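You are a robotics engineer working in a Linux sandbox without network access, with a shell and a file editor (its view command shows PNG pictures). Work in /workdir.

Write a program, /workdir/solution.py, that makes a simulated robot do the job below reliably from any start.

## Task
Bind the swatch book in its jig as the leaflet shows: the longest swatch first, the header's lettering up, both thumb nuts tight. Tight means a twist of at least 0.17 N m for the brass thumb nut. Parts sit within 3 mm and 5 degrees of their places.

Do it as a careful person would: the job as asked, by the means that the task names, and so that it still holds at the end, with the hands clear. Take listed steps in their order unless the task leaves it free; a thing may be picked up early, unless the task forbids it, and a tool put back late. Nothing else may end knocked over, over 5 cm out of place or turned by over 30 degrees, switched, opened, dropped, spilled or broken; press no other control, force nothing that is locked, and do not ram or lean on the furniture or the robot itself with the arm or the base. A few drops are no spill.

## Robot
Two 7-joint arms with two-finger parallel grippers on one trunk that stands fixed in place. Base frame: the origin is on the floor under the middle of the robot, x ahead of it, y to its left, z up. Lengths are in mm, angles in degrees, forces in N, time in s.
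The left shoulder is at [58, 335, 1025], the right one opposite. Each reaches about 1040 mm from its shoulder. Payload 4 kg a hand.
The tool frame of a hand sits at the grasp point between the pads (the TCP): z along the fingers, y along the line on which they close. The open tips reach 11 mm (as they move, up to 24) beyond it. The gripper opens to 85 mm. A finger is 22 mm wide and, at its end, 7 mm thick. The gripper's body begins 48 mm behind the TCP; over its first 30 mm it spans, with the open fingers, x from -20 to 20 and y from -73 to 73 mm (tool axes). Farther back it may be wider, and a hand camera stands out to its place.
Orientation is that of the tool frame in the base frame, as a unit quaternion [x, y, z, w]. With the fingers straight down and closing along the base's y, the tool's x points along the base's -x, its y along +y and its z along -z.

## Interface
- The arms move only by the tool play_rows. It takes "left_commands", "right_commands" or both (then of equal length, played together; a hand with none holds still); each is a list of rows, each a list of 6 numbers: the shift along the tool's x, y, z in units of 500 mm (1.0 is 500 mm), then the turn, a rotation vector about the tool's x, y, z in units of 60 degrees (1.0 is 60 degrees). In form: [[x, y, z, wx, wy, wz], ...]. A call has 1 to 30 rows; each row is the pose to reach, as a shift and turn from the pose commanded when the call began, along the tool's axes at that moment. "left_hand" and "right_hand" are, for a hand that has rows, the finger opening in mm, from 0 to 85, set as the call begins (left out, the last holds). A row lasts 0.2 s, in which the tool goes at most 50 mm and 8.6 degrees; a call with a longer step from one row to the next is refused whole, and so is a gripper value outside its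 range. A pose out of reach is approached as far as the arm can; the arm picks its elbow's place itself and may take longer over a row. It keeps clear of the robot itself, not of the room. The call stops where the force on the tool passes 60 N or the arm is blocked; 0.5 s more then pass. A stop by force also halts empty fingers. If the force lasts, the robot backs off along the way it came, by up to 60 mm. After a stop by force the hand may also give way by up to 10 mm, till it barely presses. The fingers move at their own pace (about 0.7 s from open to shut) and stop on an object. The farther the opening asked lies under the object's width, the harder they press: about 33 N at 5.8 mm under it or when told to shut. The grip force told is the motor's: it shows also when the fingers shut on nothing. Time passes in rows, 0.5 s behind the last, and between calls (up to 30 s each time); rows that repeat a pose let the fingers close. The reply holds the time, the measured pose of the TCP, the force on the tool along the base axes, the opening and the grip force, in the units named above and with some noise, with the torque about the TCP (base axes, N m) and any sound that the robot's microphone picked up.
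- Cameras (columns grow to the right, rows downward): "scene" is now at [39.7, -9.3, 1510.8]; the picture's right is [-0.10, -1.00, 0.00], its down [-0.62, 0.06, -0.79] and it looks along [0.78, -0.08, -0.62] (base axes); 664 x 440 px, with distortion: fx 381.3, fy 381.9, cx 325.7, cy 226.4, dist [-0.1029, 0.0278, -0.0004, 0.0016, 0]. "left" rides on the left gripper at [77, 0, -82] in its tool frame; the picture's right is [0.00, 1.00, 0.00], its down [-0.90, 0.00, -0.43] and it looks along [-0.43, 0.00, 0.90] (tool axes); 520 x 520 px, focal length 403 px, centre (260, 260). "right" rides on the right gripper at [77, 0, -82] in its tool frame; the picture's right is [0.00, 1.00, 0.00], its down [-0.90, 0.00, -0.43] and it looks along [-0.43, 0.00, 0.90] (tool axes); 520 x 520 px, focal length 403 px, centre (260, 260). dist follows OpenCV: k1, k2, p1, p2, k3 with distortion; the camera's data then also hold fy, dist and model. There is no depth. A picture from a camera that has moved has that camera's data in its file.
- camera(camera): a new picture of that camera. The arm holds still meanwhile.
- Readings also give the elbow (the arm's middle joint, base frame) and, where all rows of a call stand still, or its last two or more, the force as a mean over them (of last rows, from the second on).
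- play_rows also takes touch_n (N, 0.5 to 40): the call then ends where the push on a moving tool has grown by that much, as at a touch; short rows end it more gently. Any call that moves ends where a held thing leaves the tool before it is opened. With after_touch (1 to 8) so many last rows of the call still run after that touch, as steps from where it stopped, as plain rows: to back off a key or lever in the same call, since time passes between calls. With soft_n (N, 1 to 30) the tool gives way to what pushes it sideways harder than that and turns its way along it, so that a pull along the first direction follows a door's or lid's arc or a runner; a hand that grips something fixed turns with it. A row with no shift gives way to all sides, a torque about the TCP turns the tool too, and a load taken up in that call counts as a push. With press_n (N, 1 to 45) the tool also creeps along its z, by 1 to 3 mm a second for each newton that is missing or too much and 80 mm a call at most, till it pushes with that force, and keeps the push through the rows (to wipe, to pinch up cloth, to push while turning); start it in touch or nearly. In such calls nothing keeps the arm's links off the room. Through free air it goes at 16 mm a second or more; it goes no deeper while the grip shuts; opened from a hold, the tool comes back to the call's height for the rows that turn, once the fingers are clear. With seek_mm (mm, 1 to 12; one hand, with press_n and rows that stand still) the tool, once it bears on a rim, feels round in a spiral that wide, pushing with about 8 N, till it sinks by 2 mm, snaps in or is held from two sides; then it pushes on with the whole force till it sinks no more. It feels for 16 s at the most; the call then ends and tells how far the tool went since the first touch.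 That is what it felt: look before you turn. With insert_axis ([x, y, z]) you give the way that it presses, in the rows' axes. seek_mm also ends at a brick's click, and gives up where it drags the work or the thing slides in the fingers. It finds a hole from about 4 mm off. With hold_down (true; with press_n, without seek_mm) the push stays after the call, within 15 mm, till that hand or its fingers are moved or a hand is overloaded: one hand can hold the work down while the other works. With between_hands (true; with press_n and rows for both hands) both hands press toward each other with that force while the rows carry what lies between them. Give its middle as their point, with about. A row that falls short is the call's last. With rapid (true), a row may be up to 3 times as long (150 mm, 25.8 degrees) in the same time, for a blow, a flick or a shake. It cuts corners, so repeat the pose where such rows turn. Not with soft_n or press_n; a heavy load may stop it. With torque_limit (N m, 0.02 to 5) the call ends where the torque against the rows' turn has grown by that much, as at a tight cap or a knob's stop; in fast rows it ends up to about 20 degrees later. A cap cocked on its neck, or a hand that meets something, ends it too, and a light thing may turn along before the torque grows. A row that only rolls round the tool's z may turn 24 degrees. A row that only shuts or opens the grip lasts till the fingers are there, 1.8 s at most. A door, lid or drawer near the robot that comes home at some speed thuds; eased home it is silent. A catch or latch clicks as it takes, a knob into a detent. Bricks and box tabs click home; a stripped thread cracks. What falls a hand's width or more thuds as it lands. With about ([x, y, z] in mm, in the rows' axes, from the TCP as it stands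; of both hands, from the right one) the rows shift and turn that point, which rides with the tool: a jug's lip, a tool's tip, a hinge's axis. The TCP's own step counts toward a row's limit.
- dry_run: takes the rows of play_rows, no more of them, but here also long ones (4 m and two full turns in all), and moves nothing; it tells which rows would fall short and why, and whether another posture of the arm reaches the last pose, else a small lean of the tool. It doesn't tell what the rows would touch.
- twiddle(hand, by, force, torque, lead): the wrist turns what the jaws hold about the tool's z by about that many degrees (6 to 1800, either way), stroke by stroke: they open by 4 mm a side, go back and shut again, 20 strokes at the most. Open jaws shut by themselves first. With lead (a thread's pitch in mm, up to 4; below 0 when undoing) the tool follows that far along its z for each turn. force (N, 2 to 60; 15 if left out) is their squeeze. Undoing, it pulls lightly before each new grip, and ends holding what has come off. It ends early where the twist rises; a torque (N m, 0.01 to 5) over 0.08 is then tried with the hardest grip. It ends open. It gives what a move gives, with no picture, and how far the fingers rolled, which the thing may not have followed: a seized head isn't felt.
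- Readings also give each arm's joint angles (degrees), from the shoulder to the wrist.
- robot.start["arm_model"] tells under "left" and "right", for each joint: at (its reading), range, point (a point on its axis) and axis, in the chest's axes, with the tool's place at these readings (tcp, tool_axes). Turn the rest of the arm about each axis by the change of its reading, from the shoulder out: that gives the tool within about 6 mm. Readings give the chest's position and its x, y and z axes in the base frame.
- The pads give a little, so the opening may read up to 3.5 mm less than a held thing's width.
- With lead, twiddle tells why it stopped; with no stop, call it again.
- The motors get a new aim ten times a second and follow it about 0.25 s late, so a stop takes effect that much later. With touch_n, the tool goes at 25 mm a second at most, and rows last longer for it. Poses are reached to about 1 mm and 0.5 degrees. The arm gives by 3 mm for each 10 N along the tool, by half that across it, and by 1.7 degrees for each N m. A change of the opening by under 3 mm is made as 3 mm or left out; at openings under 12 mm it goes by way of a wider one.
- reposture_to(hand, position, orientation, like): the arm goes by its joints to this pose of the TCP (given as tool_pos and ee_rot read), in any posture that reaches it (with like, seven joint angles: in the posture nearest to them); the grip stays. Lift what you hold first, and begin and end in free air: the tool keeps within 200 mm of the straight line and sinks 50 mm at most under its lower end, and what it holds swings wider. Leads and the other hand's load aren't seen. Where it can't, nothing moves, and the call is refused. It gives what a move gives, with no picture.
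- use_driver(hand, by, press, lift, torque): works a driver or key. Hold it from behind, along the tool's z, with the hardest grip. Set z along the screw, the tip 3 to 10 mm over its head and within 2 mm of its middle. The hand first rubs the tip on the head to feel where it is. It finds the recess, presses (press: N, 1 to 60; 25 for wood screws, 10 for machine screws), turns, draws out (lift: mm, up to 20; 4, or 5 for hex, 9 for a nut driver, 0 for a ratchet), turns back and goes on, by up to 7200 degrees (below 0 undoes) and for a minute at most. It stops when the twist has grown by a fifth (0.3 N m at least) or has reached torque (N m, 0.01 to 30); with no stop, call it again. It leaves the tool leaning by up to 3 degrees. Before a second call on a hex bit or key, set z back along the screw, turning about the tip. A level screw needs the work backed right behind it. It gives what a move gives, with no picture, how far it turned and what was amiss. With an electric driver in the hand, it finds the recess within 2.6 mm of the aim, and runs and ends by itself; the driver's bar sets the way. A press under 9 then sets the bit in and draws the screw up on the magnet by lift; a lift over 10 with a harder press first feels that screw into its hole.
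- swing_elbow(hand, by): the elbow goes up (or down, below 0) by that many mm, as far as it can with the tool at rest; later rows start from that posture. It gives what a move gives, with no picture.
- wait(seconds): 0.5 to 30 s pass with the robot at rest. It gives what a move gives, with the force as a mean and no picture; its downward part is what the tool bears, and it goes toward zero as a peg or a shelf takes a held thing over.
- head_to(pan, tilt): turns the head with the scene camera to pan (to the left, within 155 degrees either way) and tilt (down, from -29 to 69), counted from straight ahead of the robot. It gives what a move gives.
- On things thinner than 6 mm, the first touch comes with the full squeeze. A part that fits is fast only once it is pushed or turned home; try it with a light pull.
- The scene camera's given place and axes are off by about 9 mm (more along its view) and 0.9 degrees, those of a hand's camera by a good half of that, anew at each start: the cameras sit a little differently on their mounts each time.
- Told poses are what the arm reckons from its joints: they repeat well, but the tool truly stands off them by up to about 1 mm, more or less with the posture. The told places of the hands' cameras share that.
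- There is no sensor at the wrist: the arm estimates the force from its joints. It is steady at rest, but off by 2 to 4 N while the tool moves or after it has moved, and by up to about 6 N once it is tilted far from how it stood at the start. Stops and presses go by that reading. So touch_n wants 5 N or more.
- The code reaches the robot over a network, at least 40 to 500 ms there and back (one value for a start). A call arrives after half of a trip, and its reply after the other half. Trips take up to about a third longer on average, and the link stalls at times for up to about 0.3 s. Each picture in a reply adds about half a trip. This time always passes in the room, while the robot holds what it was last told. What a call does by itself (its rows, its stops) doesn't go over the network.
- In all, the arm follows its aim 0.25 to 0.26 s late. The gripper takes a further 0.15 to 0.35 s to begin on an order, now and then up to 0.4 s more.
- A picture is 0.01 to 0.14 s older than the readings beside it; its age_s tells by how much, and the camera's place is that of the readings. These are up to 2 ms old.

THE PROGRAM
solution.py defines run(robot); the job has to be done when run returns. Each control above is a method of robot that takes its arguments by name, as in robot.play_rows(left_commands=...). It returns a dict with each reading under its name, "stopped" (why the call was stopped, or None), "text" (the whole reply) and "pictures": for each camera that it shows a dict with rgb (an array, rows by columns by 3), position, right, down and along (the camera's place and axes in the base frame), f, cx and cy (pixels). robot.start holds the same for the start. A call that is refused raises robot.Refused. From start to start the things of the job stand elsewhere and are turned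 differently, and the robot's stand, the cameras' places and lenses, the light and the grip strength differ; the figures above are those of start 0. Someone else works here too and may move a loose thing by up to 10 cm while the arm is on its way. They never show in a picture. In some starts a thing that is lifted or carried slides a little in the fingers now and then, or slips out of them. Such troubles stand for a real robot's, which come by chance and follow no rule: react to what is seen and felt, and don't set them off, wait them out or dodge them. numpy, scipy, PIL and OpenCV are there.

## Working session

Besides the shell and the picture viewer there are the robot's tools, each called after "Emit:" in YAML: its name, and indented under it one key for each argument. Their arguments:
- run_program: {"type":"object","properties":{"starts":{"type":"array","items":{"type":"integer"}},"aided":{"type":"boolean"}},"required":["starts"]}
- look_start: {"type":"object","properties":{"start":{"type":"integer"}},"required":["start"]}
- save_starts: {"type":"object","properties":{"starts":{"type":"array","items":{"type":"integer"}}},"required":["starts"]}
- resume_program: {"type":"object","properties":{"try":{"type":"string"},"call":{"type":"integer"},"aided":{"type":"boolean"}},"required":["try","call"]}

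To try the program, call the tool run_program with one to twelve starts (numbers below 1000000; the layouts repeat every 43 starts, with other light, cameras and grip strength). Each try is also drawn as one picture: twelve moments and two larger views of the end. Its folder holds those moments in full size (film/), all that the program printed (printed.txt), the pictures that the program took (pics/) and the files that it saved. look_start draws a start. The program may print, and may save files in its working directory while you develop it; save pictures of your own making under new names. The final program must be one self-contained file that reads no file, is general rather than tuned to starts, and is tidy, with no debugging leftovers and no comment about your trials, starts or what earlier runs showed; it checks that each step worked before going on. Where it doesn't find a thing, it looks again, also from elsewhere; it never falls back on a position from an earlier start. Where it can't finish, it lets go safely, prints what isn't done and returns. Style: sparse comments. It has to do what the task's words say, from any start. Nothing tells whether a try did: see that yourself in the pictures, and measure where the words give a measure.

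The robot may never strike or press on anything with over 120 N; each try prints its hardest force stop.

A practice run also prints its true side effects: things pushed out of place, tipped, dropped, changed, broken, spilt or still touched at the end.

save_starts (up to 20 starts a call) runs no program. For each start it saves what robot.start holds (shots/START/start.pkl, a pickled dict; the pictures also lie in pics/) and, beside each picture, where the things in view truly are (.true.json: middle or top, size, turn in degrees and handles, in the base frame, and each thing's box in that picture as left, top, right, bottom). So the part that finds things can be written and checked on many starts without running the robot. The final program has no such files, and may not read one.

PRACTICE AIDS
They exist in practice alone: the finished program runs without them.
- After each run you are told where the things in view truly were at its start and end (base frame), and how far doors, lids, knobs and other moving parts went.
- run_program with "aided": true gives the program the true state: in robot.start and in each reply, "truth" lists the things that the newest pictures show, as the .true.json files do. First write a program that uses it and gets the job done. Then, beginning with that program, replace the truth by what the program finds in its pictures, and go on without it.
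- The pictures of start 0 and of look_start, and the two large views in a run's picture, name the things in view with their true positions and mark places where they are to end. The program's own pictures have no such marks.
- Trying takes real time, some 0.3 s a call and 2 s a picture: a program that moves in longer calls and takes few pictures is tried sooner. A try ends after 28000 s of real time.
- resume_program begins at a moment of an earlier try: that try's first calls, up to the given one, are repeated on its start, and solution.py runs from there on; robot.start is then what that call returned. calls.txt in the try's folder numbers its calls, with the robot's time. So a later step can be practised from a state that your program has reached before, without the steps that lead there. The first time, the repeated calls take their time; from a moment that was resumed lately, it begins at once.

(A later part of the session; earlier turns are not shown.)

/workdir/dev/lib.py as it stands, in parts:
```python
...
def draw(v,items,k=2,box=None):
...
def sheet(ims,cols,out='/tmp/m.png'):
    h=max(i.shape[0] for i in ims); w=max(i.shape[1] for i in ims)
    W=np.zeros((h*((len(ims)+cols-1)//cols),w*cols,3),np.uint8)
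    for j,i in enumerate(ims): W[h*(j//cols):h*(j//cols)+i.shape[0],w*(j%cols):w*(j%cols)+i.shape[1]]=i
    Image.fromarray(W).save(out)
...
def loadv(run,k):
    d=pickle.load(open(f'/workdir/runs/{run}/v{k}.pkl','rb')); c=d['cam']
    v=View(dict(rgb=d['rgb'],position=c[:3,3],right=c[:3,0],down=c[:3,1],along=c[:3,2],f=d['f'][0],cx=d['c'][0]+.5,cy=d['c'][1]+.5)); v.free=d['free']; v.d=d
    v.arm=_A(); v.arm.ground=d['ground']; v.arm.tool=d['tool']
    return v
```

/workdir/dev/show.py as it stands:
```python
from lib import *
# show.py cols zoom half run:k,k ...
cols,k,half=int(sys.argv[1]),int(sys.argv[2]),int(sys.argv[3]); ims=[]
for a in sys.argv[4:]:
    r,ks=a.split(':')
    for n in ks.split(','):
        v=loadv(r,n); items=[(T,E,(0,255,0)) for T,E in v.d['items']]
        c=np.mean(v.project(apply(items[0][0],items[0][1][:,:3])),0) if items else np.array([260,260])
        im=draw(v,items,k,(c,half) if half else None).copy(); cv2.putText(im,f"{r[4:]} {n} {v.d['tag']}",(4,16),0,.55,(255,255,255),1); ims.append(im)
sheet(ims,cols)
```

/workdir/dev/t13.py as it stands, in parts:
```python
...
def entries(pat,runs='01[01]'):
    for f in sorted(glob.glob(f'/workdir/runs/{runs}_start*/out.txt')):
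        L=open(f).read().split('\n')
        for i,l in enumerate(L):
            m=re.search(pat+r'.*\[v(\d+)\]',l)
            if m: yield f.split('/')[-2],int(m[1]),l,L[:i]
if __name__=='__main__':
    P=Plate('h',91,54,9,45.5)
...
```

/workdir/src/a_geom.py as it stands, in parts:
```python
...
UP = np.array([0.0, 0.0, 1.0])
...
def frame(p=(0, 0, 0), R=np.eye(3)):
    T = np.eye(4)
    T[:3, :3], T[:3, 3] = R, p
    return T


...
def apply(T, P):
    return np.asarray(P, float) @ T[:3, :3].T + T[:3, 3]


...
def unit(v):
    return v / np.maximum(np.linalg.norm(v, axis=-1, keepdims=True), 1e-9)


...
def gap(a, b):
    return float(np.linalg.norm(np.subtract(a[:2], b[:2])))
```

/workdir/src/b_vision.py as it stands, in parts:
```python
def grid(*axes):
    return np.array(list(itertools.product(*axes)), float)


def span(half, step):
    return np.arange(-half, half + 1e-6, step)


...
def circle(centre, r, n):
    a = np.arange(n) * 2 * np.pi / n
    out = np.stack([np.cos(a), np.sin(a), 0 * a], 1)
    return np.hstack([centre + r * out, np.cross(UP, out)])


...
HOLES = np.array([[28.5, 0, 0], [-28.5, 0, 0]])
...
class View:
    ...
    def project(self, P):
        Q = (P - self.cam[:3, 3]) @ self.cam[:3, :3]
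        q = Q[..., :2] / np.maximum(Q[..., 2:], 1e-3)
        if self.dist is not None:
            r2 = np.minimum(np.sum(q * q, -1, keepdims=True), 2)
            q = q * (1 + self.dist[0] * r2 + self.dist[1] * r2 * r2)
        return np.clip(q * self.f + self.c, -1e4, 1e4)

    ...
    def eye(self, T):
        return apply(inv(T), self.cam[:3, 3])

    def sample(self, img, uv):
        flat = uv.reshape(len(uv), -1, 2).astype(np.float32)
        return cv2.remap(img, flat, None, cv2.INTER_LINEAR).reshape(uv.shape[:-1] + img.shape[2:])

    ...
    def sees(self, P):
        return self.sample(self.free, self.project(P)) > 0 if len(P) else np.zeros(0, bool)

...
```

```bash
cd /workdir; cut -c1-200 runs/013_start8/out.txt | head; echo; for s in 1 2; do echo == $s; grep -v "dry:\|swing\|swung\|hover\|over:\|lowered\| hand: [0-9h]\|plan: [0-9h]" runs/013_start$s/out.txt | cut -c1-150 | head -90; done
```

```text
1 t0 TROUBLE: row 1 steps farther than a row can; nothing moved
4 t2 TROUBLE: row 1 steps farther than a row can; nothing moved
7 t4 TROUBLE: row 1 steps farther than a row can; nothing moved
10 t7 TROUBLE: row 1 steps farther than a row can; nothing moved
13 t9 TROUBLE: row 1 steps farther than a row can; nothing moved
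16 t11 TROUBLE: row 1 steps farther than a row can; nothing moved
19 t13 TROUBLE: row 1 steps farther than a row can; nothing moved
22 t15 TROUBLE: row 1 steps farther than a row can; nothing moved

== 1
36 t58 back: 0.89 0.83
40 t64 posts: [-1.32 -2.04  0.33  0.    0.   -1.23] 759.04 0.77 [v1]
40 t64 survey: [648.79 -79.45 751.04   0.    -0.    90.11] [679.86  -3.27 759.04   0.    -0.    89.54] {91: ([568.63, -30.43, 760.55,   0.  ,  -0.  , 
53 t89 posts: [ 0.11 -0.44  0.   -0.   -0.    0.77] 759.04 0.83 [v4]
68 t104 entered: [[ 28.48  -0.26  36.23] [-28.52  -0.21  36.19]] [-1.3, -0.3, 0.6]
69 t107 stop: right ['stopped in row 8 (right hand): the held thing left the tool; the commanded pose is now the measured one']
69 t107 TROUBLE: it slipped out of the fingers
94 t144 survey: [648.79 -79.45 751.04   0.    -0.    90.11] [680.31  -3.16 759.04   0.    -0.    90.31] {155: ([680.91, 105.5 , 764.41,   0.  ,   0.  
98 t152 posts: [0.5  0.37 0.63 0.   0.   0.44] 759.67 0.80 [v7]
100 t154 seated: 225 mm swatch [ 0.66  0.59  0.55  0.02  0.15 -0.42] 0.98 0.98 [v8]
108 t165 stop: right ['stopped in row 3 (right hand): the held thing left the tool; the commanded pose is now the measured one']
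108 t165 TROUBLE: it slipped out of the fingers
132 t199 survey: [648.79 -79.45 751.04   0.    -0.    90.11] [679.93  -2.66 759.67   0.    -0.    90.75] {91: ([569.74, -30.18, 764.07,   0.  ,   0.  
145 t222 posts: [-0.25 -0.2   0.   -0.   -0.   -0.4 ] 759.68 0.76 [v12]
153 t231 entered: [[ 28.38  -0.23  35.98] [-28.61  -0.25  35.72]] [-2.0, -0.9, 1.1]
159 t238 seated: 190 mm swatch [-0.82  0.48  0.66  0.03  0.27  0.04] 0.95 0.91 [v15]
175 t268 posts: [-0.17 -0.2   0.01  0.   -0.   -0.25] 759.68 0.88 [v18]
190 t284 entered: [[ 28.31   0.57  36.39] [-28.69   0.12  36.17]] [-0.9, 0.8, 0.5]
196 t290 seated: 155 mm swatch [-0.71  0.08  0.79  0.05  0.24  0.29] 0.98 0.95 [v21]
209 t311 posts: [-0.09  0.32  0.    0.   -0.    0.13] 759.69 0.85 [v24]
224 t327 entered: [[ 28.55   0.14  36.09] [-28.45   0.14  36.17]] [-1.5, -0.6, 1.9]
230 t333 seated: 120 mm swatch [-0.15 -0.18  0.66 -0.   -0.33 -0.04] 0.97 0.94 [v27]
241 t348 posts: [ 0.14  0.13  0.   -0.   -0.    0.11] 759.69 0.88 [v30]
249 t357 entered: [[ 28.72  -0.7   36.34] [-28.27  -0.33  35.35]] [-1.5, 0.0, 0.7]
255 t363 seated: header [-0.24 -0.24  0.02  0.04  0.14  0.21] 1.00 1.00 [v33]
262 t377 nut: (([533.78, 120.42, 759.45]), np.float64(3.0824873448094907)) 0.89 [v34]
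263 t377 nut plan: left [528.11 122.48 778.47 -20.    35.     0.  ] [674.31  28.13 826.72 -26.18  35.    -0.  ]
273 t396 nut hand: [-0.32  0.05 -0.05 -0.   -0.86 -0.  ] 0.84 [v36]
276 t399 nut hand: [-0.01  0.06 -0.13 -0.01 -0.12 -0.  ] 0.88 [v37]
276 t399 posts: [-0.28  1.02 -4.38  0.    0.   -0.  ] 755.31 0.66 [v38]
279 t402 nut hand: [-0.04  0.11 -0.77 -0.01 -0.   -0.  ] 0.84 [v39]
285 t410 nut down: 3.77 [-1.0, 1.7, 2.3]
288 t412 nut hand: [-0.1   0.09 -0.24 -0.02  0.   -0.  ] 0.79 [v40]
291 t415 strokes: left 15 43.76 -96.24
294 t418 nut on post: [ 0.17 -0.74 49.67] 0.86 [v41]
341 t530 nut on post: [ 0.73 -0.42 46.6 ] 0.91 [v42]
388 t644 nut on post: [-0.03 -0.62 44.35] 0.92 [v43]
433 t774 twiddle: [680.8   25.2  817.5  -40.24  -0.04   0.11] ['time: 774.4', 'fingers rolled: 1.0', 'strokes: 2', 'stopped: the twist at the wrist ro
437 t778 nut on post: [ 0.66 -1.65 43.85] 0.90 [v44]
444 t793 nut: (([ 743.92, -333.11,  761.12]), np.float64(5.325364273195793)) 0.85 [v45]
445 t793 nut plan: right [ 737.63 -333.11  778.64    0.     35.     -0.  ] [673.38 -34.55 820.84  25.71  35.    -0.  ]
455 t813 nut hand: [ 0.18 -0.02  0.21  0.01 -0.12  0.  ] 0.90 [v47]
458 t816 nut hand: [-0.04  0.06 -0.44 -0.   -0.49 -0.  ] 0.94 [v48]
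458 t816 posts: [ 0.06 -2.3   0.72 -0.   -0.    0.  ] 756.02 0.68 [v49]
461 t818 nut hand: [ 0.06  0.02 -0.21  0.   -0.    0.  ] 0.85 [v50]
474 t833 nut down: 2.20 [-4.3, -0.8, 7.5]
477 t836 nut hand: [ 0.23  0.05 -0.2  -0.01  0.   -0.  ] 0.89 [v51]
481 t840 nut hand: [ 0.61  0.01  0.6  -0.   -3.83 -0.  ] 0.81 [v52]
484 t844 nut hand: [-0.35  0.04 -0.12  0.    3.71 -0.  ] 0.88 [v53]
484 t844 posts: [ 0.25  1.04  2.55 -0.   -0.   -0.  ] 758.57 0.73 [v54]
487 t847 nut hand: [ 0.03  0.04 -0.53 -0.01  0.    0.  ] 0.86 [v55]
500 t862 nut down: 4.36 [-2.0, -0.6, 4.0]
503 t864 nut hand: [-0.07  0.03 -0.46 -0.01  0.    0.  ] 0.88 [v56]
506 t868 strokes: right 15 95.69 -44.31
509 t870 nut on post: [-0.71  0.99 48.31] 0.94 [v57]
556 t983 nut on post: [-0.08  1.87 45.01] 0.94 [v58]
601 t1110 twiddle: [679.9  -32.8  820.1   22.96   0.02   0.11] ['time: 1109.9', 'fingers rolled: 0.0', 'strokes: 2', 'stopped: the twist at the wrist 
605 t1114 nut on post: [-1.69  1.14 42.77] 0.87 [v59]
== 2
36 t55 back: 0.92 0.93
40 t61 posts: [-2.08  0.19  0.98 -0.   -0.   -0.13] 759.15 0.80 [v1]
40 t61 survey: [ 649.42 -129.44  751.15   -0.      0.     89.99] [679.29 -53.62 759.15  -0.     0.    89.96] {155: ([680.89,  54.82, 765.26,  -0.  ,  
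54 t85 posts: [ 0.55  0.21  0.   -0.   -0.    0.22] 759.15 0.82 [v4]
62 t93 entered: [[ 28.53  -0.24  35.79] [-28.47  -0.27  35.93]] [0.3, 0.2, -0.4]
68 t100 seated: 225 mm swatch [ 0.56 -0.46  0.83  0.02  0.02 -0.03] 0.99 0.98 [v7]
81 t118 posts: [ 0.19  0.01  0.   -0.   -0.   -0.08] 759.15 0.80 [v10]
89 t126 entered: [[ 28.49  -0.08  36.8 ] [-28.51  -0.19  36.66]] [-0.7, 1.6, 0.7]
95 t133 seated: 190 mm swatch [-0.4   0.76  0.65  0.07  0.02  0.22] 0.94 0.88 [v13]
109 t156 posts: [-0.16 -0.03  0.   -0.   -0.    0.1 ] 759.16 0.89 [v16]
117 t164 entered: [[ 28.38  -0.1   35.89] [-28.62   0.07  35.77]] [-1.6, 1.7, 0.4]
123 t170 seated: 155 mm swatch [-0.04  0.52  0.62 -0.04 -0.03  0.21] 0.99 0.99 [v19]
136 t188 posts: [-0.24 -0.2   0.    0.   -0.   -0.08] 759.16 0.88 [v22]
151 t203 entered: [[ 28.43   0.09  35.68] [-28.57   0.03  35.91]] [-0.4, 1.3, -0.3]
157 t208 seated: 120 mm swatch [-0.25 -0.39  0.52 -0.   -0.28  0.23] 0.97 0.95 [v25]
171 t231 posts: [-0.66 -0.61  0.    0.    0.   -0.32] 759.16 0.73 [v28]
183 t243 entered: [[-28.29  -0.18  34.9 ] [ 28.71  -0.3   35.68]] [1.0, 0.2, 3.3]
189 t248 seated: header [ 0.24  0.24 -0.19 -0.   -0.07 -0.29] 1.00 1.00 [v31]
193 t253 nut: (([536.46,  19.4 , 760.98]), np.float64(4.9270828946623375)) 0.92 [v32]
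194 t253 nut plan: left [531.63  23.45 778.51 -40.    35.     0.  ] [674.55 -22.31 824.69 -29.81  35.     0.  ]
204 t270 nut hand: [ 0.33 -0.04  1.18 -0.02  0.13  0.  ] 0.89 [v34]
207 t274 nut hand: [ 0.    0.    0.09 -0.01  0.21  0.  ] 0.92 [v35]
207 t274 posts: [ 1.19  0.23 -0.96 -0.    0.    0.  ] 758.21 0.78 [v36]
210 t276 nut hand: [ 0.12 -0.01 -2.17 -0.01  0.    0.  ] 0.88 [v37]
213 t279 nut hand: [ 0.15 -0.04 -1.45 -0.03  0.53  0.  ] 0.91 [v38]
216 t282 nut hand: [-0.19 -0.01  1.55 -0.   -0.56 -0.  ] 0.89 [v39]
216 t282 posts: [-0.09 -0.06  0.22  0.    0.   -0.  ] 758.42 0.75 [v40]
219 t284 nut hand: [ 0.15 -0.02 -2.14 -0.01  0.    0.  ] 0.92 [v41]
222 t287 nut hand: [ 0.18 -0.04 -1.59 -0.02  0.59  0.  ] 0.91 [v42]
225 t290 nut hand: [-0.15 -0.02  0.88  0.   -0.4   0.  ] 0.93 [v43]
225 t290 posts: [ 0.05  0.12 -0.23 -0.   -0.    0.  ] 758.19 0.74 [v44]
228 t292 nut hand: [ 0.11 -0.   -1.93 -0.02 -0.    0.  ] 0.94 [v45]
231 t294 nut hand: [-0.09  0.03  0.95 -0.03 -0.19 -0.  ] 0.90 [v46]
234 t298 nut hand: [ 0.14  0.   -1.41 -0.01  0.83  0.  ] 0.94 [v47]
234 t298 posts: [-0.15 -0.   -0.17  0.    0.    0.  ] 758.02 0.70 [v48]
237 t301 nut hand: [-0.03  0.04 -1.9  -0.    0.    0.  ] 0.85 [v49]
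240 t304 nut hand: [-0.15  0.05  1.42 -0.03 -0.82 -0.  ] 0.85 [v50]
243 t306 nut hand: [ 0.14  0.02 -1.49 -0.02  0.82  0.  ] 0.97 [v51]
243 t306 posts: [ 0.08 -0.14 -0.47  0.    0.   -0.  ] 757.55 0.73 [v52]
246 t309 nut hand: [-0.03 -0.09  0.09 -0.01 -0.    0.  ] 0.86 [v53]
259 t322 nut down: 2.92 [0.5, 1.3, 9.2]
262 t324 nut hand: [-0.05  0.   -1.41  0.    0.    0.  ] 0.89 [v54]
263 t325 TROUBLE: the nut did not go onto the post
290 t364 survey: [ 649.42 -129.44  751.15   -0.      0.     89.99] [679.78 -52.86 757.55  -0.     0.    89.8 ] {} [([535.31,  19.49, 761.15]), ([ 549.
296 t375 nut: (([535.52,  19.  , 761.44]), np.float64(4.453278441068057)) 0.88 [v55]
297 t375 nut plan: left [530.7   23.05 778.97 -40.    35.     0.  ] [674.41 -21.23 823.08 -29.74  35.     0.  ]
307 t391 nut hand: [ 0.64 -0.05 -0.84 -0.02  0.65  0.  ] 0.93 [v57]
310 t394 nut hand: [-0.15 -0.02  1.48 -0.   -0.25 -0.  ] 0.95 [v58]
310 t394 posts: [ 1.33  0.75  1.08 -0.    0.    0.  ] 758.63 0.75 [v59]
313 t396 nut hand: [ 0.06 -0.   -2.14 -0.   -0.    0.  ] 0.86 [v60]
316 t398 nut hand: [-0.    0.05  0.07 -0.02  0.06  0.  ] 0.94 [v61]
319 t402 nut hand: [-0.01 -0.04 -0.02  0.    0.06 -0.  ] 0.91 [v62]
319 t402 posts: [-1.06 -0.48  0.75 -0.   -0.    0.  ] 759.38 0.75 [v63]
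322 t404 nut hand: [ 0.08 -0.03 -1.99 -0.   -0.    0.  ] 0.87 [v64]
325 t406 nut hand: [ 0.1   0.   -0.32 -0.02  0.34  0.  ] 0.93 [v65]
328 t409 nut hand: [-0.1  -0.04  0.22  0.01 -0.44  0.  ] 0.93 [v66]
328 t409 posts: [ 0.99  0.38 -2.73 -0.   -0.    0.  ] 756.64 0.71 [v67]
331 t411 nut hand: [ 0.08 -0.03 -1.89 -0.01 -0.    0.  ] 0.87 [v68]
334 t414 nut hand: [-0.07  0.04  0.97 -0.02 -0.35 -0.  ] 0.86 [v69]
337 t416 nut hand: [ 0.13 -0.01 -1.49 -0.01  0.56  0.  ] 0.97 [v70]
337 t416 posts: [-0.27 -0.21  1.44  0.   -0.   -0.  ] 758.08 0.66 [v71]
340 t420 nut hand: [-0.03 -0.03 -0.82 -0.    0.    0.  ] 0.89 [v72]
346 t426 nut down: 3.19 [-0.9, 0.3, 7.3]
349 t429 nut hand: [ 0.04 -0.02 -0.82  0.    0.    0.  ] 0.89 [v73]
353 t432 nut hand: [-0.2  -0.06  0.59 -0.   -2.42 -0.  ] 0.87 [v74]
356 t435 nut hand: [-0.2  -0.03 -0.82 -0.   -0.29 -0.  ] 0.84 [v75]
356 t435 posts: [ -7.27 -10.12  -4.13  -0.     0.     0.  ] 753.95 0.38 [v76]
356 t435 TROUBLE: the nut did not go onto the post
360 t442 stop: left ["stopped in row 9 (left hand): the force on the tool changed by as much as was asked; the commanded pose now lies on the row's li
382 t469 survey: [ 649.42 -129.44  751.15   -0.      0.     89.99] [679.35 -51.86 758.08  -0.     0.    89.8 ] {} [([553.79, -18.45, 761.15]), ([511.7
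398 t498 nut: (([ 479.49, -129.03,  760.52]), np.float64(4.094522522725414)) 0.90 [v77]
399 t498 nut plan: right [ 473.57 -131.18  778.05   20.     35.      0.  ] [673.81 -26.16 823.61  26.35  35.     0.  ]
409 t515 nut hand: [ 0.53  0.04 -0.96  0.    0.64 -0.  ] 0.98 [v79]
412 t517 nut hand: [-0.    0.03  0.17  0.    0.04 -0.  ] 0.96 [v80]
412 t517 posts: [-2.12 -3.03 -2.03  0.   -0.   -0.  ] 756.05 0.00 [v81]
415 t520 nut hand: [-0.    0.03  0.12 -0.    0.01 -0.  ] 0.98 [v82]
418 t522 nut hand: [-0.01  0.02  0.42  0.    0.17 -0.  ] 0.98 [v83]
418 t522 posts: [ 6.35 -5.23 -1.    0.    0.    0.  ] 757.08 0.02 [v84]
421 t525 nut hand: [-0.01  0.02 -0.24 -0.   -0.06 -0.  ] 0.99 [v85]
424 t528 nut hand: [ 0.    0.02  0.23  0.    0.03 -0.  ] 0.99 [v86]
424 t528 posts: [-6.15  5.47  3.05  0.   -0.   -0.  ] 761.13 0.00 [v87]
427 t530 nut hand: [-0.    0.02 -0.2  -0.   -0.04 -0.  ] 0.98 [v88]
430 t533 nut hand: [ 0.01  0.01  0.26 -0.    0.07  0.  ] 0.96 [v89]
430 t533 posts: [ 6.96 -6.22 -2.99 -0.   -0.    0.  ] 755.09 0.03 [v90]
433 t536 nut hand: [-0.01  0.02 -0.3  -0.   -0.05 -0.  ] 0.96 [v91]
436 t538 nut hand: [-0.    0.01  0.27 -0.    0.   -0.  ] 0.98 [v92]
436 t538 posts: [-0.09  5.88 -1.06  0.    0.   -0.  ] 757.02 0.00 [v93]
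436 t538 TROUBLE: the nut did not go onto the post
465 t585 survey: [ 649.42 -129.44  751.15   -0.      0.     89.99] [679.35 -51.86 758.08  -0.     0.    89.8 ] {} [([552.92, -15.53, 761.15]), ([511.7
481 t613 nut: (([ 479.52, -128.37,  761.86]), np.float64(4.049068046117488)) 0.88 [v94]
```

```bash
cd /workdir/dev && python show.py 4 4 60 013_start1:36,38,47,49,52,54 013_start2:34,36,65,67,68,72
```

```text
(no output)
```

View /tmp/m.png

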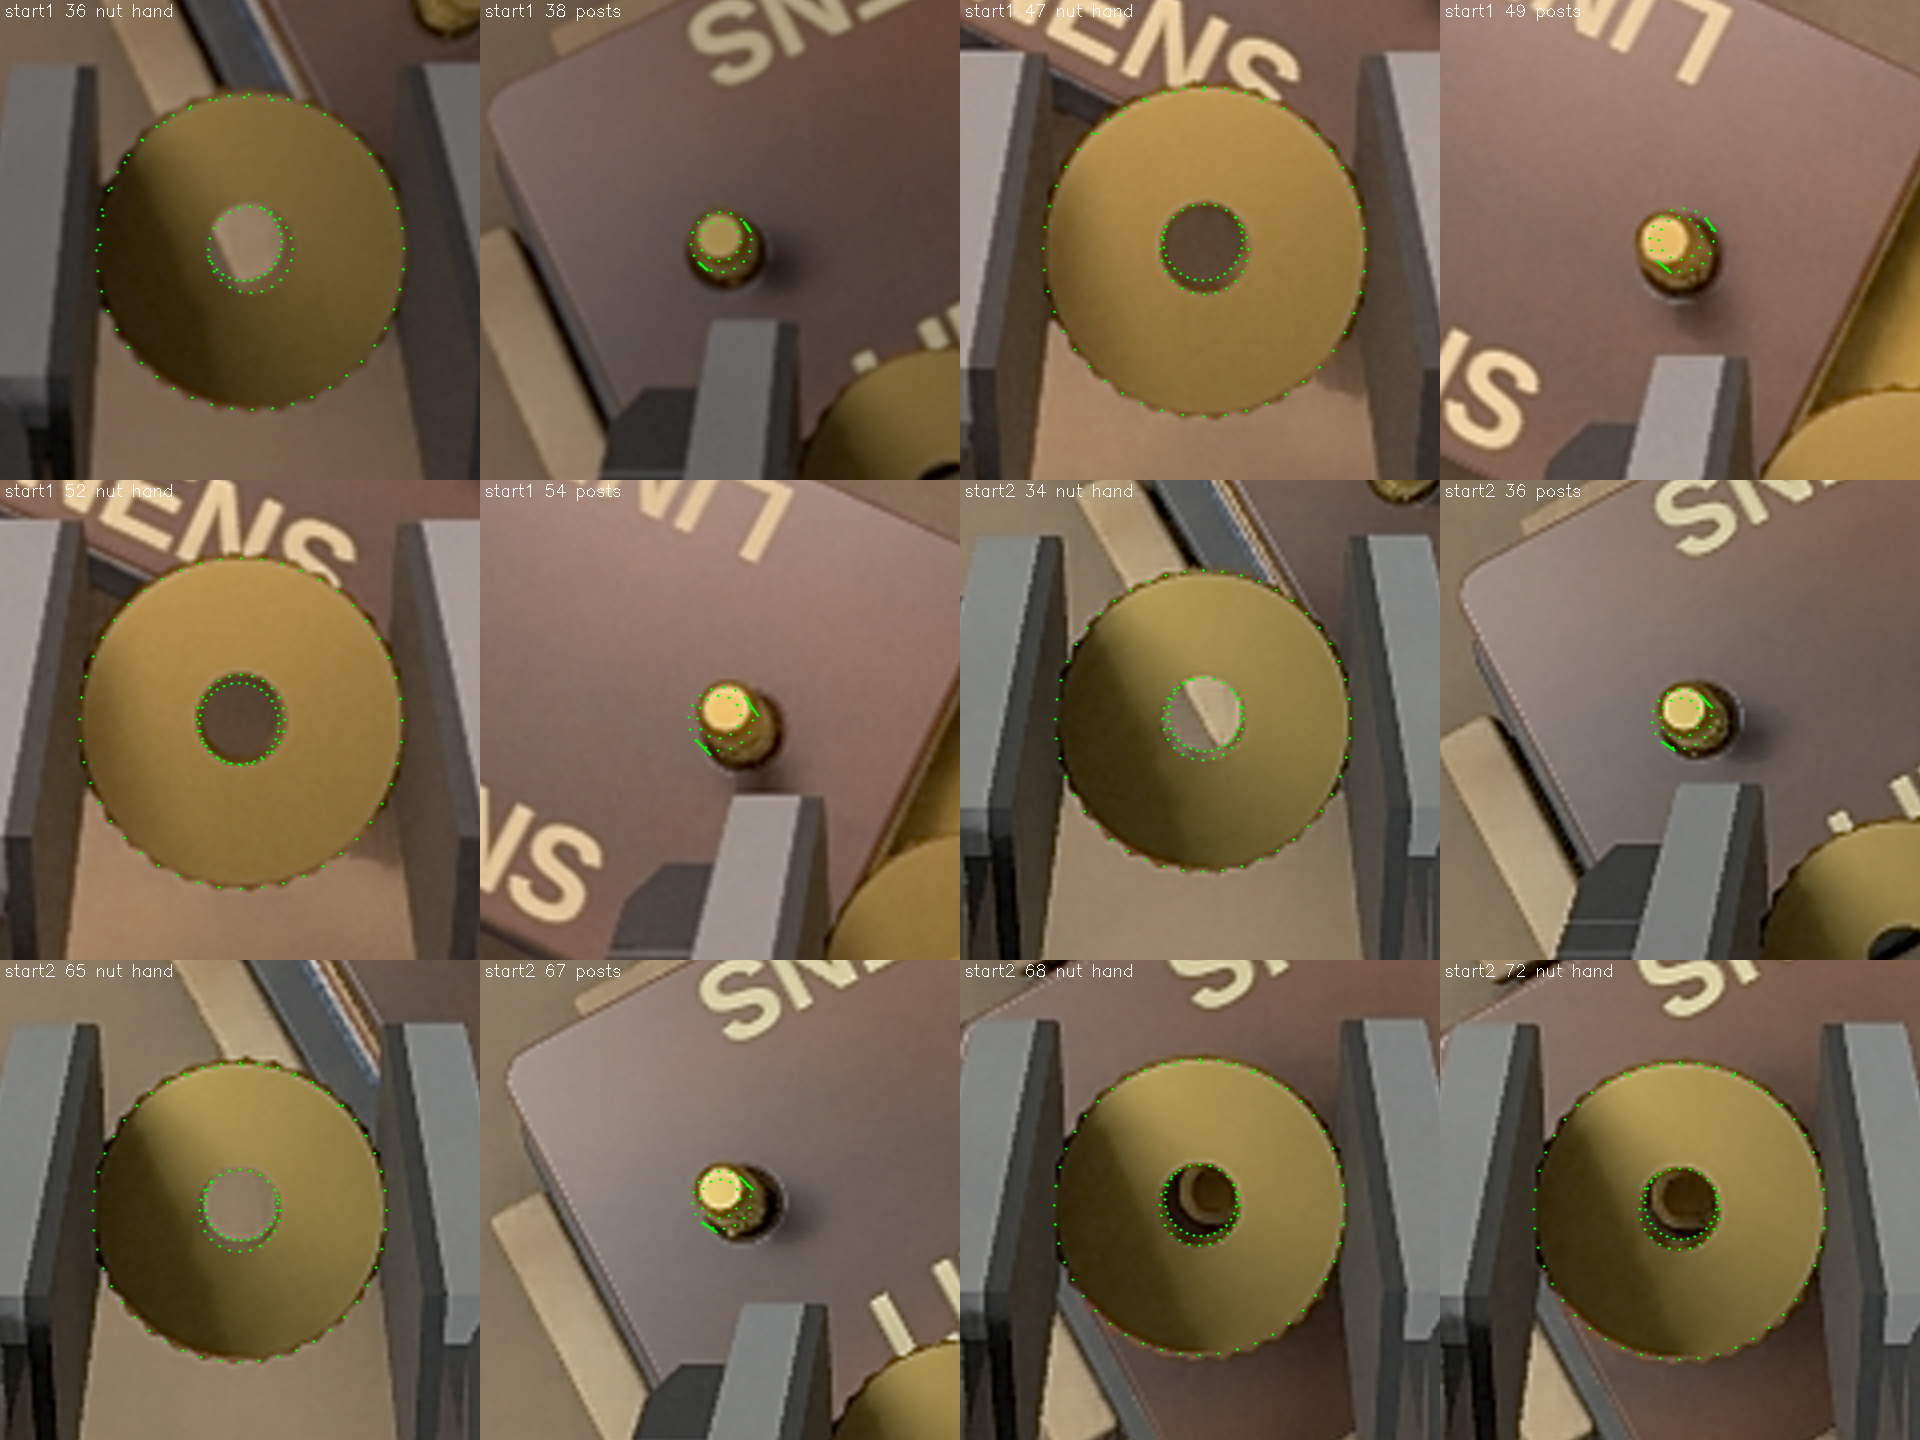

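```bash
cd /workdir && for s in 3 18 19; do echo == $s; sed -n '/seated: header/,$p' runs/013_start$s/out.txt | grep -v "dry:\|swing\|swung\|over:\|nut hand" | sed 's/np.float64//; s/survey: .*{/survey {/' | cut -c1-150 | head -48; done
```

```text
== 3
207 t300 seated: header [-0.22 -0.15  0.09 -0.02 -0.21  0.05] 0.98 1.00 [v31]
214 t314 nut: (([617.17, -56.09, 760.96]), (3.613522086650639)) 0.90 [v32]
215 t314 nut plan: right [609.38 -56.09 777.97  -0.    40.    -0.  ] [673.75 120.98 823.86  36.31  40.     0.  ]
223 t333 stop: right ['stopped in row 8 (right hand): the held thing left the tool; the commanded pose is now the measured one']
223 t333 TROUBLE: it slipped out of the fingers
245 t364 survey {} [([636.16,  73.63, 760.83]), ([487.79, -29.51, 748.83])]
251 t377 nut: (([636.51,  74.07, 762.6 ]), (3.677839781444117)) 0.83 [v34]
251 t377 TROUBLE: the nut cannot be set upright
271 t409 survey {} [([636.35,  73.75, 760.83]), ([487.53, -28.96, 748.83])]
277 t421 nut: (([636.56,  74.59, 761.67]), (4.45427773021705)) 0.86 [v35]
277 t421 TROUBLE: the nut cannot be set upright
298 t454 survey {} [([635.82,  74.08, 760.83]), ([487.45, -29.29, 748.83])]
304 t465 nut: (([636.51,  74.52, 760.87]), (3.2812986224228484)) 0.88 [v36]
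304 t465 TROUBLE: the nut cannot be set upright
324 t497 survey {} [([636.3 ,  73.85, 760.83]), ([487.43, -29.2 , 748.83])]
330 t508 nut: (([636.39,  74.53, 760.51]), (3.73229700762563)) 0.90 [v37]
330 t508 TROUBLE: the nut cannot be set upright
350 t539 survey {} [([636.36,  73.65, 760.83]), ([487.67, -29.07, 748.83])]
356 t551 nut: (([636.45,  74.26, 761.48]), (4.349854419688071)) 0.85 [v38]
357 t551 nut plan: left [627.2   74.26 782.28  -0.    45.     0.  ] [671.25 128.49 827.65 -18.23  45.     0.  ]
370 t574 posts: [-1.01 -0.35 -2.62 -0.    0.    0.  ] 756.22 0.61 [v42]
377 t582 wiggle: 0.90 -0.90
381 t590 nut down: 3.31 [-1.6, 1.1, 3.8]
387 t596 strokes: left 15 51.69 -88.31
390 t600 nut on post: [ 0.85  0.89 49.54] 0.92 [v45]
437 t714 nut on post: [ 1.31  1.59 46.38] 0.87 [v46]
484 t827 nut on post: [ 0.65  0.95 44.45] 0.90 [v47]
529 t951 twiddle: [680.   125.1  818.8  -20.04  -0.15   0.21] ['time: 950.9', 'fingers rolled: 1.0', 'strokes: 2', 'stopped: the twist at the wrist ro
533 t954 nut on post: [ 0.84  1.43 44.51] 0.89 [v48]
535 t956 nut on post: [ 0.84  1.31 44.6 ] 0.88 [v49]
580 t1079 twiddle: [680.2  125.   817.   -19.     0.11   0.02] ['time: 1079.3', 'fingers rolled: 1.0', 'strokes: 2', 'stopped: the twist at the wrist 
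584 t1083 nut on post: [ 0.25  0.19 44.57] 0.87 [v50]
586 t1084 nut on post: [ 0.29  0.25 44.44] 0.86 [v51]
631 t1208 twiddle: [680.   125.5  817.2  -19.58   0.09   0.13] ['time: 1208.4', 'fingers rolled: 1.0', 'strokes: 2', 'stopped: the twist at the wrist 
635 t1212 nut on post: [ 1.42  1.4  44.83] 0.88 [v52]
637 t1214 nut on post: [ 1.59  1.4  44.72] 0.89 [v53]
682 t1331 twiddle: [680.5  124.9  818.1  -33.46   0.25  -0.04] ['time: 1330.8', 'fingers rolled: 15.0', 'strokes: 1']
686 t1335 nut on post: [ 0.   -0.05 44.08] 0.92 [v54]
727 t1446 twiddle: [679.6  126.   817.1  -23.43  -0.38   0.15] ['time: 1446.5', 'fingers rolled: 5.0', 'strokes: 2', 'stopped: the twist at the wrist 
731 t1450 nut on post: [ 2.08  2.2  44.26] 0.87 [v55]
733 t1452 nut on post: [ 2.09  2.18 44.29] 0.88 [v56]
774 t1566 twiddle: [681.6  124.8  816.9  -21.9   -0.25   0.07] ['time: 1566.4', 'fingers rolled: 1.0', 'strokes: 2', 'stopped: the twist at the wrist 
778 t1570 nut on post: [ 0.76  0.94 44.07] 0.90 [v57]
778 t1570 TROUBLE: the nut did not come tight
== 18
210 t312 seated: header [ 0.62 -0.67  0.48  0.    0.06 -0.61] 0.98 1.00 [v31]
216 t323 nut: (([ 482.65, -186.55,  752.91]), (90.50188228323331)) 0.62 [v32]
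241 t374 nut: (([ 418.41, -191.08,  749.26]), (3.356633340855389)) 0.62 [v34]
243 t382 nut plan: left [ 414.37 -186.26  766.78  -50.     35.      0.  ] [674.18  77.54 824.75 -22.36  35.     0.  ]
258 t404 posts: [ 1.06  0.81 -0.84  0.   -0.    0.  ] 758.37 0.77 [v38]
267 t413 posts: [-0.14 -0.16  2.48  0.   -0.   -0.  ] 760.85 0.78 [v42]
276 t424 nut down: 5.48 [0.8, -0.5, -1.0]
282 t430 strokes: left 15 47.69 -92.31
285 t433 nut on post: [ 0.65 -0.22 45.43] 0.92 [v45]
330 t549 twiddle: [679.7   76.2  823.1  -37.09  -0.15   0.07] ['time: 549.2', 'fingers rolled: 15.0', 'strokes: 1']
334 t553 nut on post: [ 0.67  0.23 42.22] 0.86 [v46]
355 t609 twiddle: [680.    76.1  823.   -37.45  -0.07   0.22] ['time: 609.0', 'fingers rolled: 15.0', 'strokes: 1']
359 t613 nut on post: [ 0.94  0.25 41.19] 0.87 [v47]
376 t665 twiddle: [680.5   76.   822.4  -36.72   0.18   0.18] ['time: 665.4', 'fingers rolled: 15.0', 'strokes: 2']
380 t669 nut on post: [ 0.17 -1.25 39.63] 0.95 [v48]
397 t720 twiddle: [679.9   77.   822.3  -37.56  -0.07   0.22] ['time: 719.9', 'fingers rolled: 15.0', 'strokes: 2']
401 t724 nut on post: [ 0.58 -1.19 39.63] 0.89 [v49]
418 t774 twiddle: [678.5   76.1  823.2  -25.41  -0.05   0.22] ['time: 773.8', 'fingers rolled: 1.0', 'strokes: 2', 'stopped: the twist at the wrist ro
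422 t778 nut on post: [ 0.58  0.82 40.57] 0.92 [v50]
429 t791 nut: (([ 599.3 , -386.44,  752.16]), (88.80420187645956)) 0.63 [v51]
437 t806 stop: right ['stopped in row 3 (right hand): the held thing left the tool; the commanded pose is now the measured one']
437 t806 TROUBLE: it slipped out of the fingers
462 t843 survey {} [([686.  ,  96.  , 786.21]), ([ 602.09, -384.08,  749.21])]
472 t862 nut: (([ 603.08, -384.09,  753.44]), (88.64420272509531)) 0.65 [v53]
490 t894 nut: (([ 418.44, -270.61,  749.6 ]), (4.4120970846352385)) 0.65 [v55]
493 t903 nut plan: left [ 415.3  -265.16  767.13  -60.     35.      0.  ] [673.84  21.89 826.38 -26.67  35.    -0.  ]
501 t918 stop: left ['stopped in row 3 (left hand): the held thing left the tool; the commanded pose is now the measured one']
501 t918 TROUBLE: it slipped out of the fingers
525 t951 survey {} [([ 417.56, -272.88,  749.21])]
529 t956 nut: (([ 418.27, -270.82,  749.11]), (2.440197209992492)) 0.67 [v57]
531 t963 nut plan: left [ 415.13 -265.36  766.64  -60.     35.      0.  ] [673.84  21.89 826.38 -26.67  35.    -0.  ]
546 t988 posts: [ 1.5   0.53  0.29  0.    0.   -0.  ] 761.14 0.74 [v61]
555 t997 posts: [-0.02 -0.   -1.14  0.   -0.    0.  ] 760.00 0.78 [v65]
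570 t1013 stop: left ['stopped in row 1 (left hand): the held thing left the tool; the commanded pose is now the measured one']
570 t1013 TROUBLE: it slipped out of the fingers
593 t1043 survey {} [([680.22,  20.6 , 803.21])]
616 t1079 survey {} [([680.69,  23.44, 803.21])]
638 t1112 survey {} [([679.3 ,  22.58, 803.21])]
661 t1146 survey {} [([678.89,  21.8 , 803.21])]
683 t1180 survey {} [([679.08,  21.59, 803.21])]
706 t1216 survey {} [([683.64,  97.48, 790.21]), ([679.16,  22.65, 803.21])]
730 t1252 survey {} [([679.46,  22.67, 803.21])]
734 t1260 TROUBLE: no nut could be taken
755 t1289 survey {} [([684.17,  97.31, 789.21]), ([680.36,  20.82, 803.21])]
779 t1324 survey {} [([680.75,  23.65, 803.21])]
802 t1357 survey {} [([680.44,  21.93, 803.21])]
824 t1392 survey {} [([680.58,  21.18, 803.21])]
846 t1428 survey {} [([682.26,  97.13, 788.21]), ([680.73,  23.67, 803.21])]
== 19
198 t305 seated: header [ 0.05 -0.35 -0.65 -0.01 -0.02 -0.11] 0.95 1.00 [v31]
204 t318 nut: (([ 657.05, -364.96,  762.44]), (2.0794151541618544)) 0.83 [v32]
205 t318 nut plan: right [ 650.85 -366.06  779.97   10.     35.      0.  ] [675.6   71.23 825.05  33.09  35.     0.  ]
219 t340 posts: [ 0.36 -0.   -3.84  0.    0.   -0.  ] 755.68 0.68 [v36]
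232 t356 nut down: 2.47 [-2.8, 0.3, 7.5]
242 t366 posts: [-0.97  0.6   2.9  -0.    0.    0.  ] 758.58 0.33 [v41]
248 t372 posts: [ 2.31 -7.57 -0.28 -0.    0.    0.  ] 755.40 0.45 [v44]
254 t379 posts: [ -9.08 -10.13  -6.92  -0.     0.    -0.  ] 748.76 0.48 [v47]
268 t395 wiggle: 0.90 -4.56
270 t400 wiggle: 1.40 -4.77
272 t404 wiggle: 1.90 -4.67
274 t409 wiggle: 2.40 -4.77
277 t415 nut down: -4.48 [0.3, -4.7, 29.6]
287 t426 posts: [-7.48 -1.99 -0.87  0.    0.   -0.  ] 747.89 0.63 [v52]
297 t438 stop: right ['stops so far: 1', 'stopped in row 1 (right hand): the arm was blocked (hand on something outside); the commanded pose is now th
297 t438 TROUBLE: stopped in row 1 (right hand): the arm was blocked (hand on something outside); the commanded pose is now the measured one
303 t453 stop: right ['stops so far: 1', "stopped in row 25 (right hand): the force on the tool changed by as much as was asked; the commanded pose no
325 t485 survey {} [([ 686.09, -375.71,  749.5 ]), ([ 591.61, -467.81,  749.5 ]), ([ 638.81, -311.74,  761.5 ])]
331 t493 nut: (([ 685.12, -374.01,  756.82]), (178.68034938220555)) 0.83 [v54]
337 t504 stop: right ['stops so far: 1', "stopped in row 4 (right hand): the force on the tool changed by as much as was asked; the commanded pose now
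337 t504 TROUBLE: the fingers met something
363 t545 survey {} [([ 686.48, -376.19,  749.5 ]), ([ 643.92, -313.46,  761.5 ])]
369 t553 nut: (([ 685.09, -373.92,  756.75]), (3.293684332587021)) 0.80 [v56]
370 t553 nut plan: right [ 684.04 -379.86  775.78   80.     35.     -0.  ] [687.77  55.26 814.92  31.53  35.     0.  ]
374 t565 stop: right ['stops so far: 1', "stopped in row 6 (right hand): the force on the tool changed by as much as was asked; the commanded pose now
374 t565 TROUBLE: the fingers met something
399 t602 survey {} [([ 593.68, -468.14,  749.5 ]), ([ 686.48, -376.54,  749.5 ]), ([ 643.33, -309.99,  761.5 ])]
405 t610 nut: (([ 685.23, -373.99,  757.01]), (2.84208939757431)) 0.80 [v58]
406 t610 nut plan: right [ 684.18 -379.93  776.04   80.     35.     -0.  ] [687.77  55.26 814.92  31.53  35.     0.  ]
421 t637 posts: [-4.52 -2.31  2.32 -0.   -0.    0.  ] 750.21 0.20 [v62]
427 t643 posts: [-6.11 -2.5  -0.3   0.   -0.   -0.  ] 747.59 0.26 [v65]
433 t650 posts: [-5.81 -1.98 -3.2  -0.    0.    0.  ] 744.69 0.24 [v68]
439 t656 posts: [-6.36 -1.31 -3.34 -0.    0.   -0.  ] 744.55 0.24 [v71]
445 t662 posts: [-4.86  0.04  1.39 -0.    0.    0.  ] 749.28 0.27 [v74]
445 t662 TROUBLE: the nut did not go onto the post
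474 t713 survey {} [([ 593.6 , -467.02,  749.5 ]), ([ 684.87, -371.61,  761.5 ]), ([ 643.17, -309.76,  761.5 ])]
480 t721 nut: (([ 685.58, -372.43,  756.06]), (178.93307164232633)) 0.80 [v75]
501 t759 nut: (([ 419.7 , -267.05,  753.19]), (88.45400237594829)) 0.62 [v77]
504 t764 TROUBLE: the nut cannot be set upright
524 t793 survey {} [([ 415.86, -270.18,  749.5 ]), ([ 593.6 , -467.47,  749.5 ]), ([ 643.92, -310.28,  761.5 ])]
530 t802 nut: (([ 419.87, -266.91,  753.69]), (88.40738619018572)) 0.56 [v78]
534 t808 TROUBLE: the nut cannot be set upright
```

```bash
cd /workdir/dev && cat > t17.py <<'EOF'
from t13 import *
def find_tip(v, guess, within):
    """The pixel of a post's flat tip, a small disc that stands out evenly from the chamfer round it."""
    grey = cv2.GaussianBlur(np.log(v.rgb.mean(2) + 8), (0, 0), 0.6)
    ring = circle(0 * UP, 1, 24)[:, :3]
    for half, step in ((within, 0.25), (0.3, 0.05)):
        P = guess + grid(span(half, step), span(half, step), [0])
        inner, outer = (v.sample(grey, v.project(P[:, None] + r * ring)) for r in (1.6, 2.4))
        rise = inner - outer
        score = (abs(rise.mean(1)) - rise.std(1)) * v.sees(P)
        guess = P[np.argmax(score)]
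    return guess, score.max(), rise.mean(1)[np.argmax(score)]
def meet(views,pts):
    A=0;b=0
    for v,p in zip(views,pts):
        d=unit(p-v.cam[:3,3]); M=np.eye(3)-np.outer(d,d); A=A+M; b=b+M@p
    q=np.linalg.solve(A,b)
    return q,max(np.linalg.norm(np.cross(q-p,unit(p-v.cam[:3,3]))) for v,p in zip(views,pts))
if __name__=='__main__':
  ims=[]
  for r,n,l,before in entries('posts:','013'):
    if 'nut hand' not in before[-1]: continue
    V=[loadv(r,n-2),loadv(r,n)]; T,E=V[1].d['items'][0]; g=apply(T,E[:12,:3]).mean(0); g[2]=803.5
    if r=='013_start2' and n>75 or r=='013_start19' and n>37: continue
    F=[find_tip(v,g,4) for v in V]; q,e=meet(V,[f[0] for f in F])
    print(r,n,q,round(e,2),np.array([f[1:] for f in F]).ravel())
    for v,f in zip(V,F): ims.append(draw(v,[(frame(f[0]),circle(0*UP,2,12),(0,255,0))],4,(v.project(f[0]),24)))
  sheet(ims,10)
EOF
python t17.py
```

```text
013_start1 38 [678.61  24.96 803.53] 0.06 [0.17 0.33 0.6  0.67]
013_start1 49 [680.35 -31.38 804.69] 0.08 [0.5  0.58 0.74 0.81]
013_start1 54 [681.26 -31.91 803.18] 0.09 [0.47 0.56 0.77 0.86]
013_start18 38 [679.56  75.2  804.03] 0.0 [0.38 0.51 1.1  1.16]
013_start18 42 [679.7   74.95 804.48] 0.07 [0.33 0.43 1.09 1.18]
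013_start18 61 [679.2   19.41 805.27] 0.09 [0.29 0.39 0.9  1.04]
013_start18 65 [679.07  19.37 804.86] 0.05 [0.28 0.36 0.93 1.06]
013_start19 36 [680.9   75.11 804.31] 0.01 [0.46 0.57 0.54 0.63]
013_start2 36 [680.04 -25.16 804.56] 0.11 [0.39 0.51 0.92 1.02]
013_start2 40 [680.   -25.32 803.51] 0.06 [0.27 0.4  0.96 1.04]
013_start2 44 [679.97 -25.26 803.63] 0.01 [0.31 0.46 0.86 1.  ]
013_start2 48 [679.95 -25.29 803.77] 0.03 [0.27 0.44 0.92 1.06]
013_start2 52 [680.06 -25.28 803.8 ] 0.0 [0.28 0.45 0.94 1.08]
013_start2 59 [679.49 -23.92 804.33] 0.11 [0.38 0.51 0.89 1.01]
013_start2 63 [679.46 -24.   804.36] 0.13 [0.37 0.52 0.89 0.99]
013_start2 67 [679.28 -24.04 804.71] 0.11 [0.25 0.41 0.88 1.03]
013_start2 71 [679.61 -23.9  804.05] 0.11 [0.28 0.41 0.85 1.01]
013_start3 42 [679.56 125.41 804.56] 0.02 [0.3  0.36 0.62 0.68]
```

View /tmp/m.png

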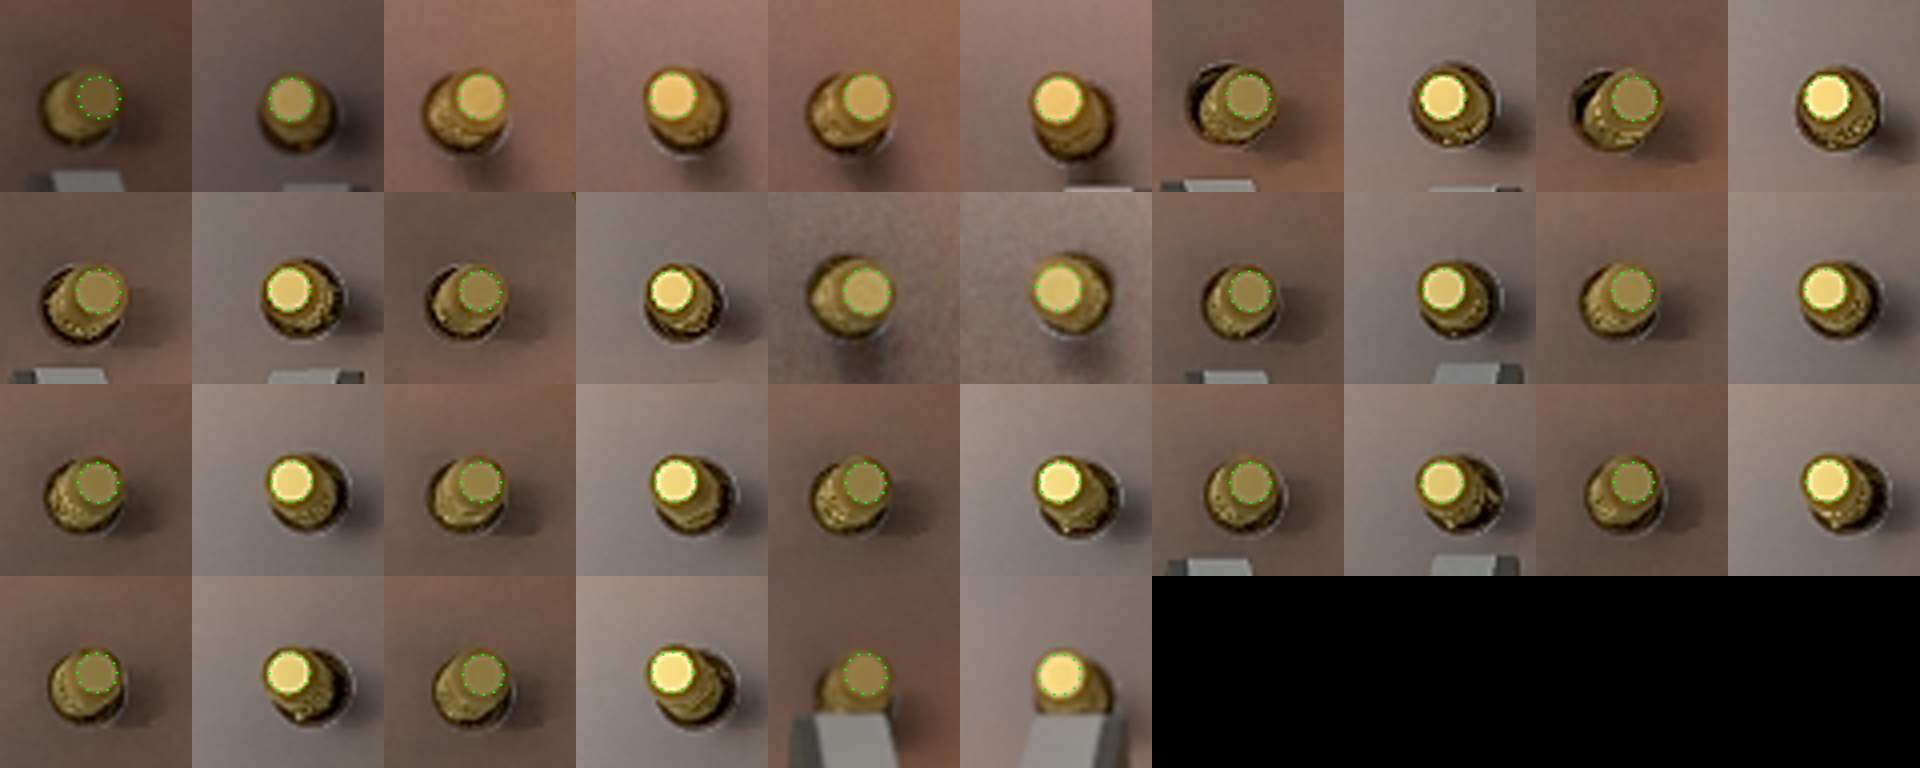

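```bash
cd /workdir/dev && cat > t18.py <<'EOF'
from t17 import *
rows=[];ims=[]
for r,n,l,before in entries('posts:','01[13]'):
    if 'nut hand' in before[-1] or r=='011_start8' or (r=='011_start18' and n>30): continue
    v=loadv(r,n); T=v.d['items'][0][0]; G=apply(T,HOLES+44*UP)
    F=[find_tip(v,g,5) for g in G]; P=np.array([f[0] for f in F])
    ang=[np.degrees(np.arctan2(gap(g,v.cam[:3,3]),v.cam[2,3]-g[2])) for g in G]
    row=[*np.linalg.norm(P-G,axis=1),gap(*P)-57,F[0][1],F[1][1],*ang]; rows.append(row)
    if max(row[:2])>.7 or min(row[3:5])<.12:
        print(r,n,np.array(row))
        for f in F: ims.append(draw(v,[(frame(f[0]),circle(0*UP,2,12),(0,255,0))],4,(v.project(f[0]),24)))
rows=np.array(rows); print(len(rows)); print(np.percentile(rows,[0,10,50,90,100],axis=0))
sheet(ims[:40],10)
EOF
python t18.py
```

```text
011_start0 27 [ 3.55  0.56  1.45  0.22  0.08 21.6  35.21]
011_start1 3 [ 1.68  0.32  1.3   0.43  0.77 34.62 21.22]
011_start1 9 [ 1.59  0.21  1.24  0.51  0.8  32.28 19.25]
011_start1 13 [ 1.79  0.21  1.39  0.47  0.81 33.5  21.04]
011_start18 15 [ 0.27  4.32  1.73  0.43  0.3  29.58 18.08]
011_start2 3 [ 0.83  0.11  0.65  0.49  0.78 32.27 20.36]
011_start2 14 [ 0.75  0.1   0.6   0.5   0.81 32.52 20.46]
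011_start2 20 [ 0.87  0.05  0.75  0.44  0.43 34.97 22.14]
013_start1 1 [ 0.22  0.76  0.4   0.78  0.42 21.84 19.97]
013_start1 7 [ 0.87  0.07  0.4   0.79  0.31 21.4  19.52]
013_start18 16 [ 0.32  4.13  1.61  0.39  0.28 29.56 18.11]
013_start18 28 [ 0.07  5.71  4.71  0.33  0.   19.91 33.06]
013_start19 28 [ 0.4   0.63 -0.1   0.16  0.05 19.67 32.9 ]
013_start2 28 [ 0.07  1.12  0.46  0.41  0.03 18.3  30.54]
013_start3 22 [ 0.75  0.07  0.65  0.55  0.77 32.32 18.54]
013_start3 28 [ 0.18  0.49 -0.25  0.24  0.08 18.73 31.7 ]
86
[[ 0.    0.   -0.25  0.16  0.   18.3  16.55]
 [ 0.11  0.05  0.05  0.38  0.29 21.5  18.05]
 [ 0.32  0.1   0.28  0.5   0.64 32.32 20.34]
 [ 0.72  0.4   0.65  0.64  0.82 38.96 27.33]
 [ 3.55  5.71  4.71  1.12  0.88 44.35 35.21]]
```

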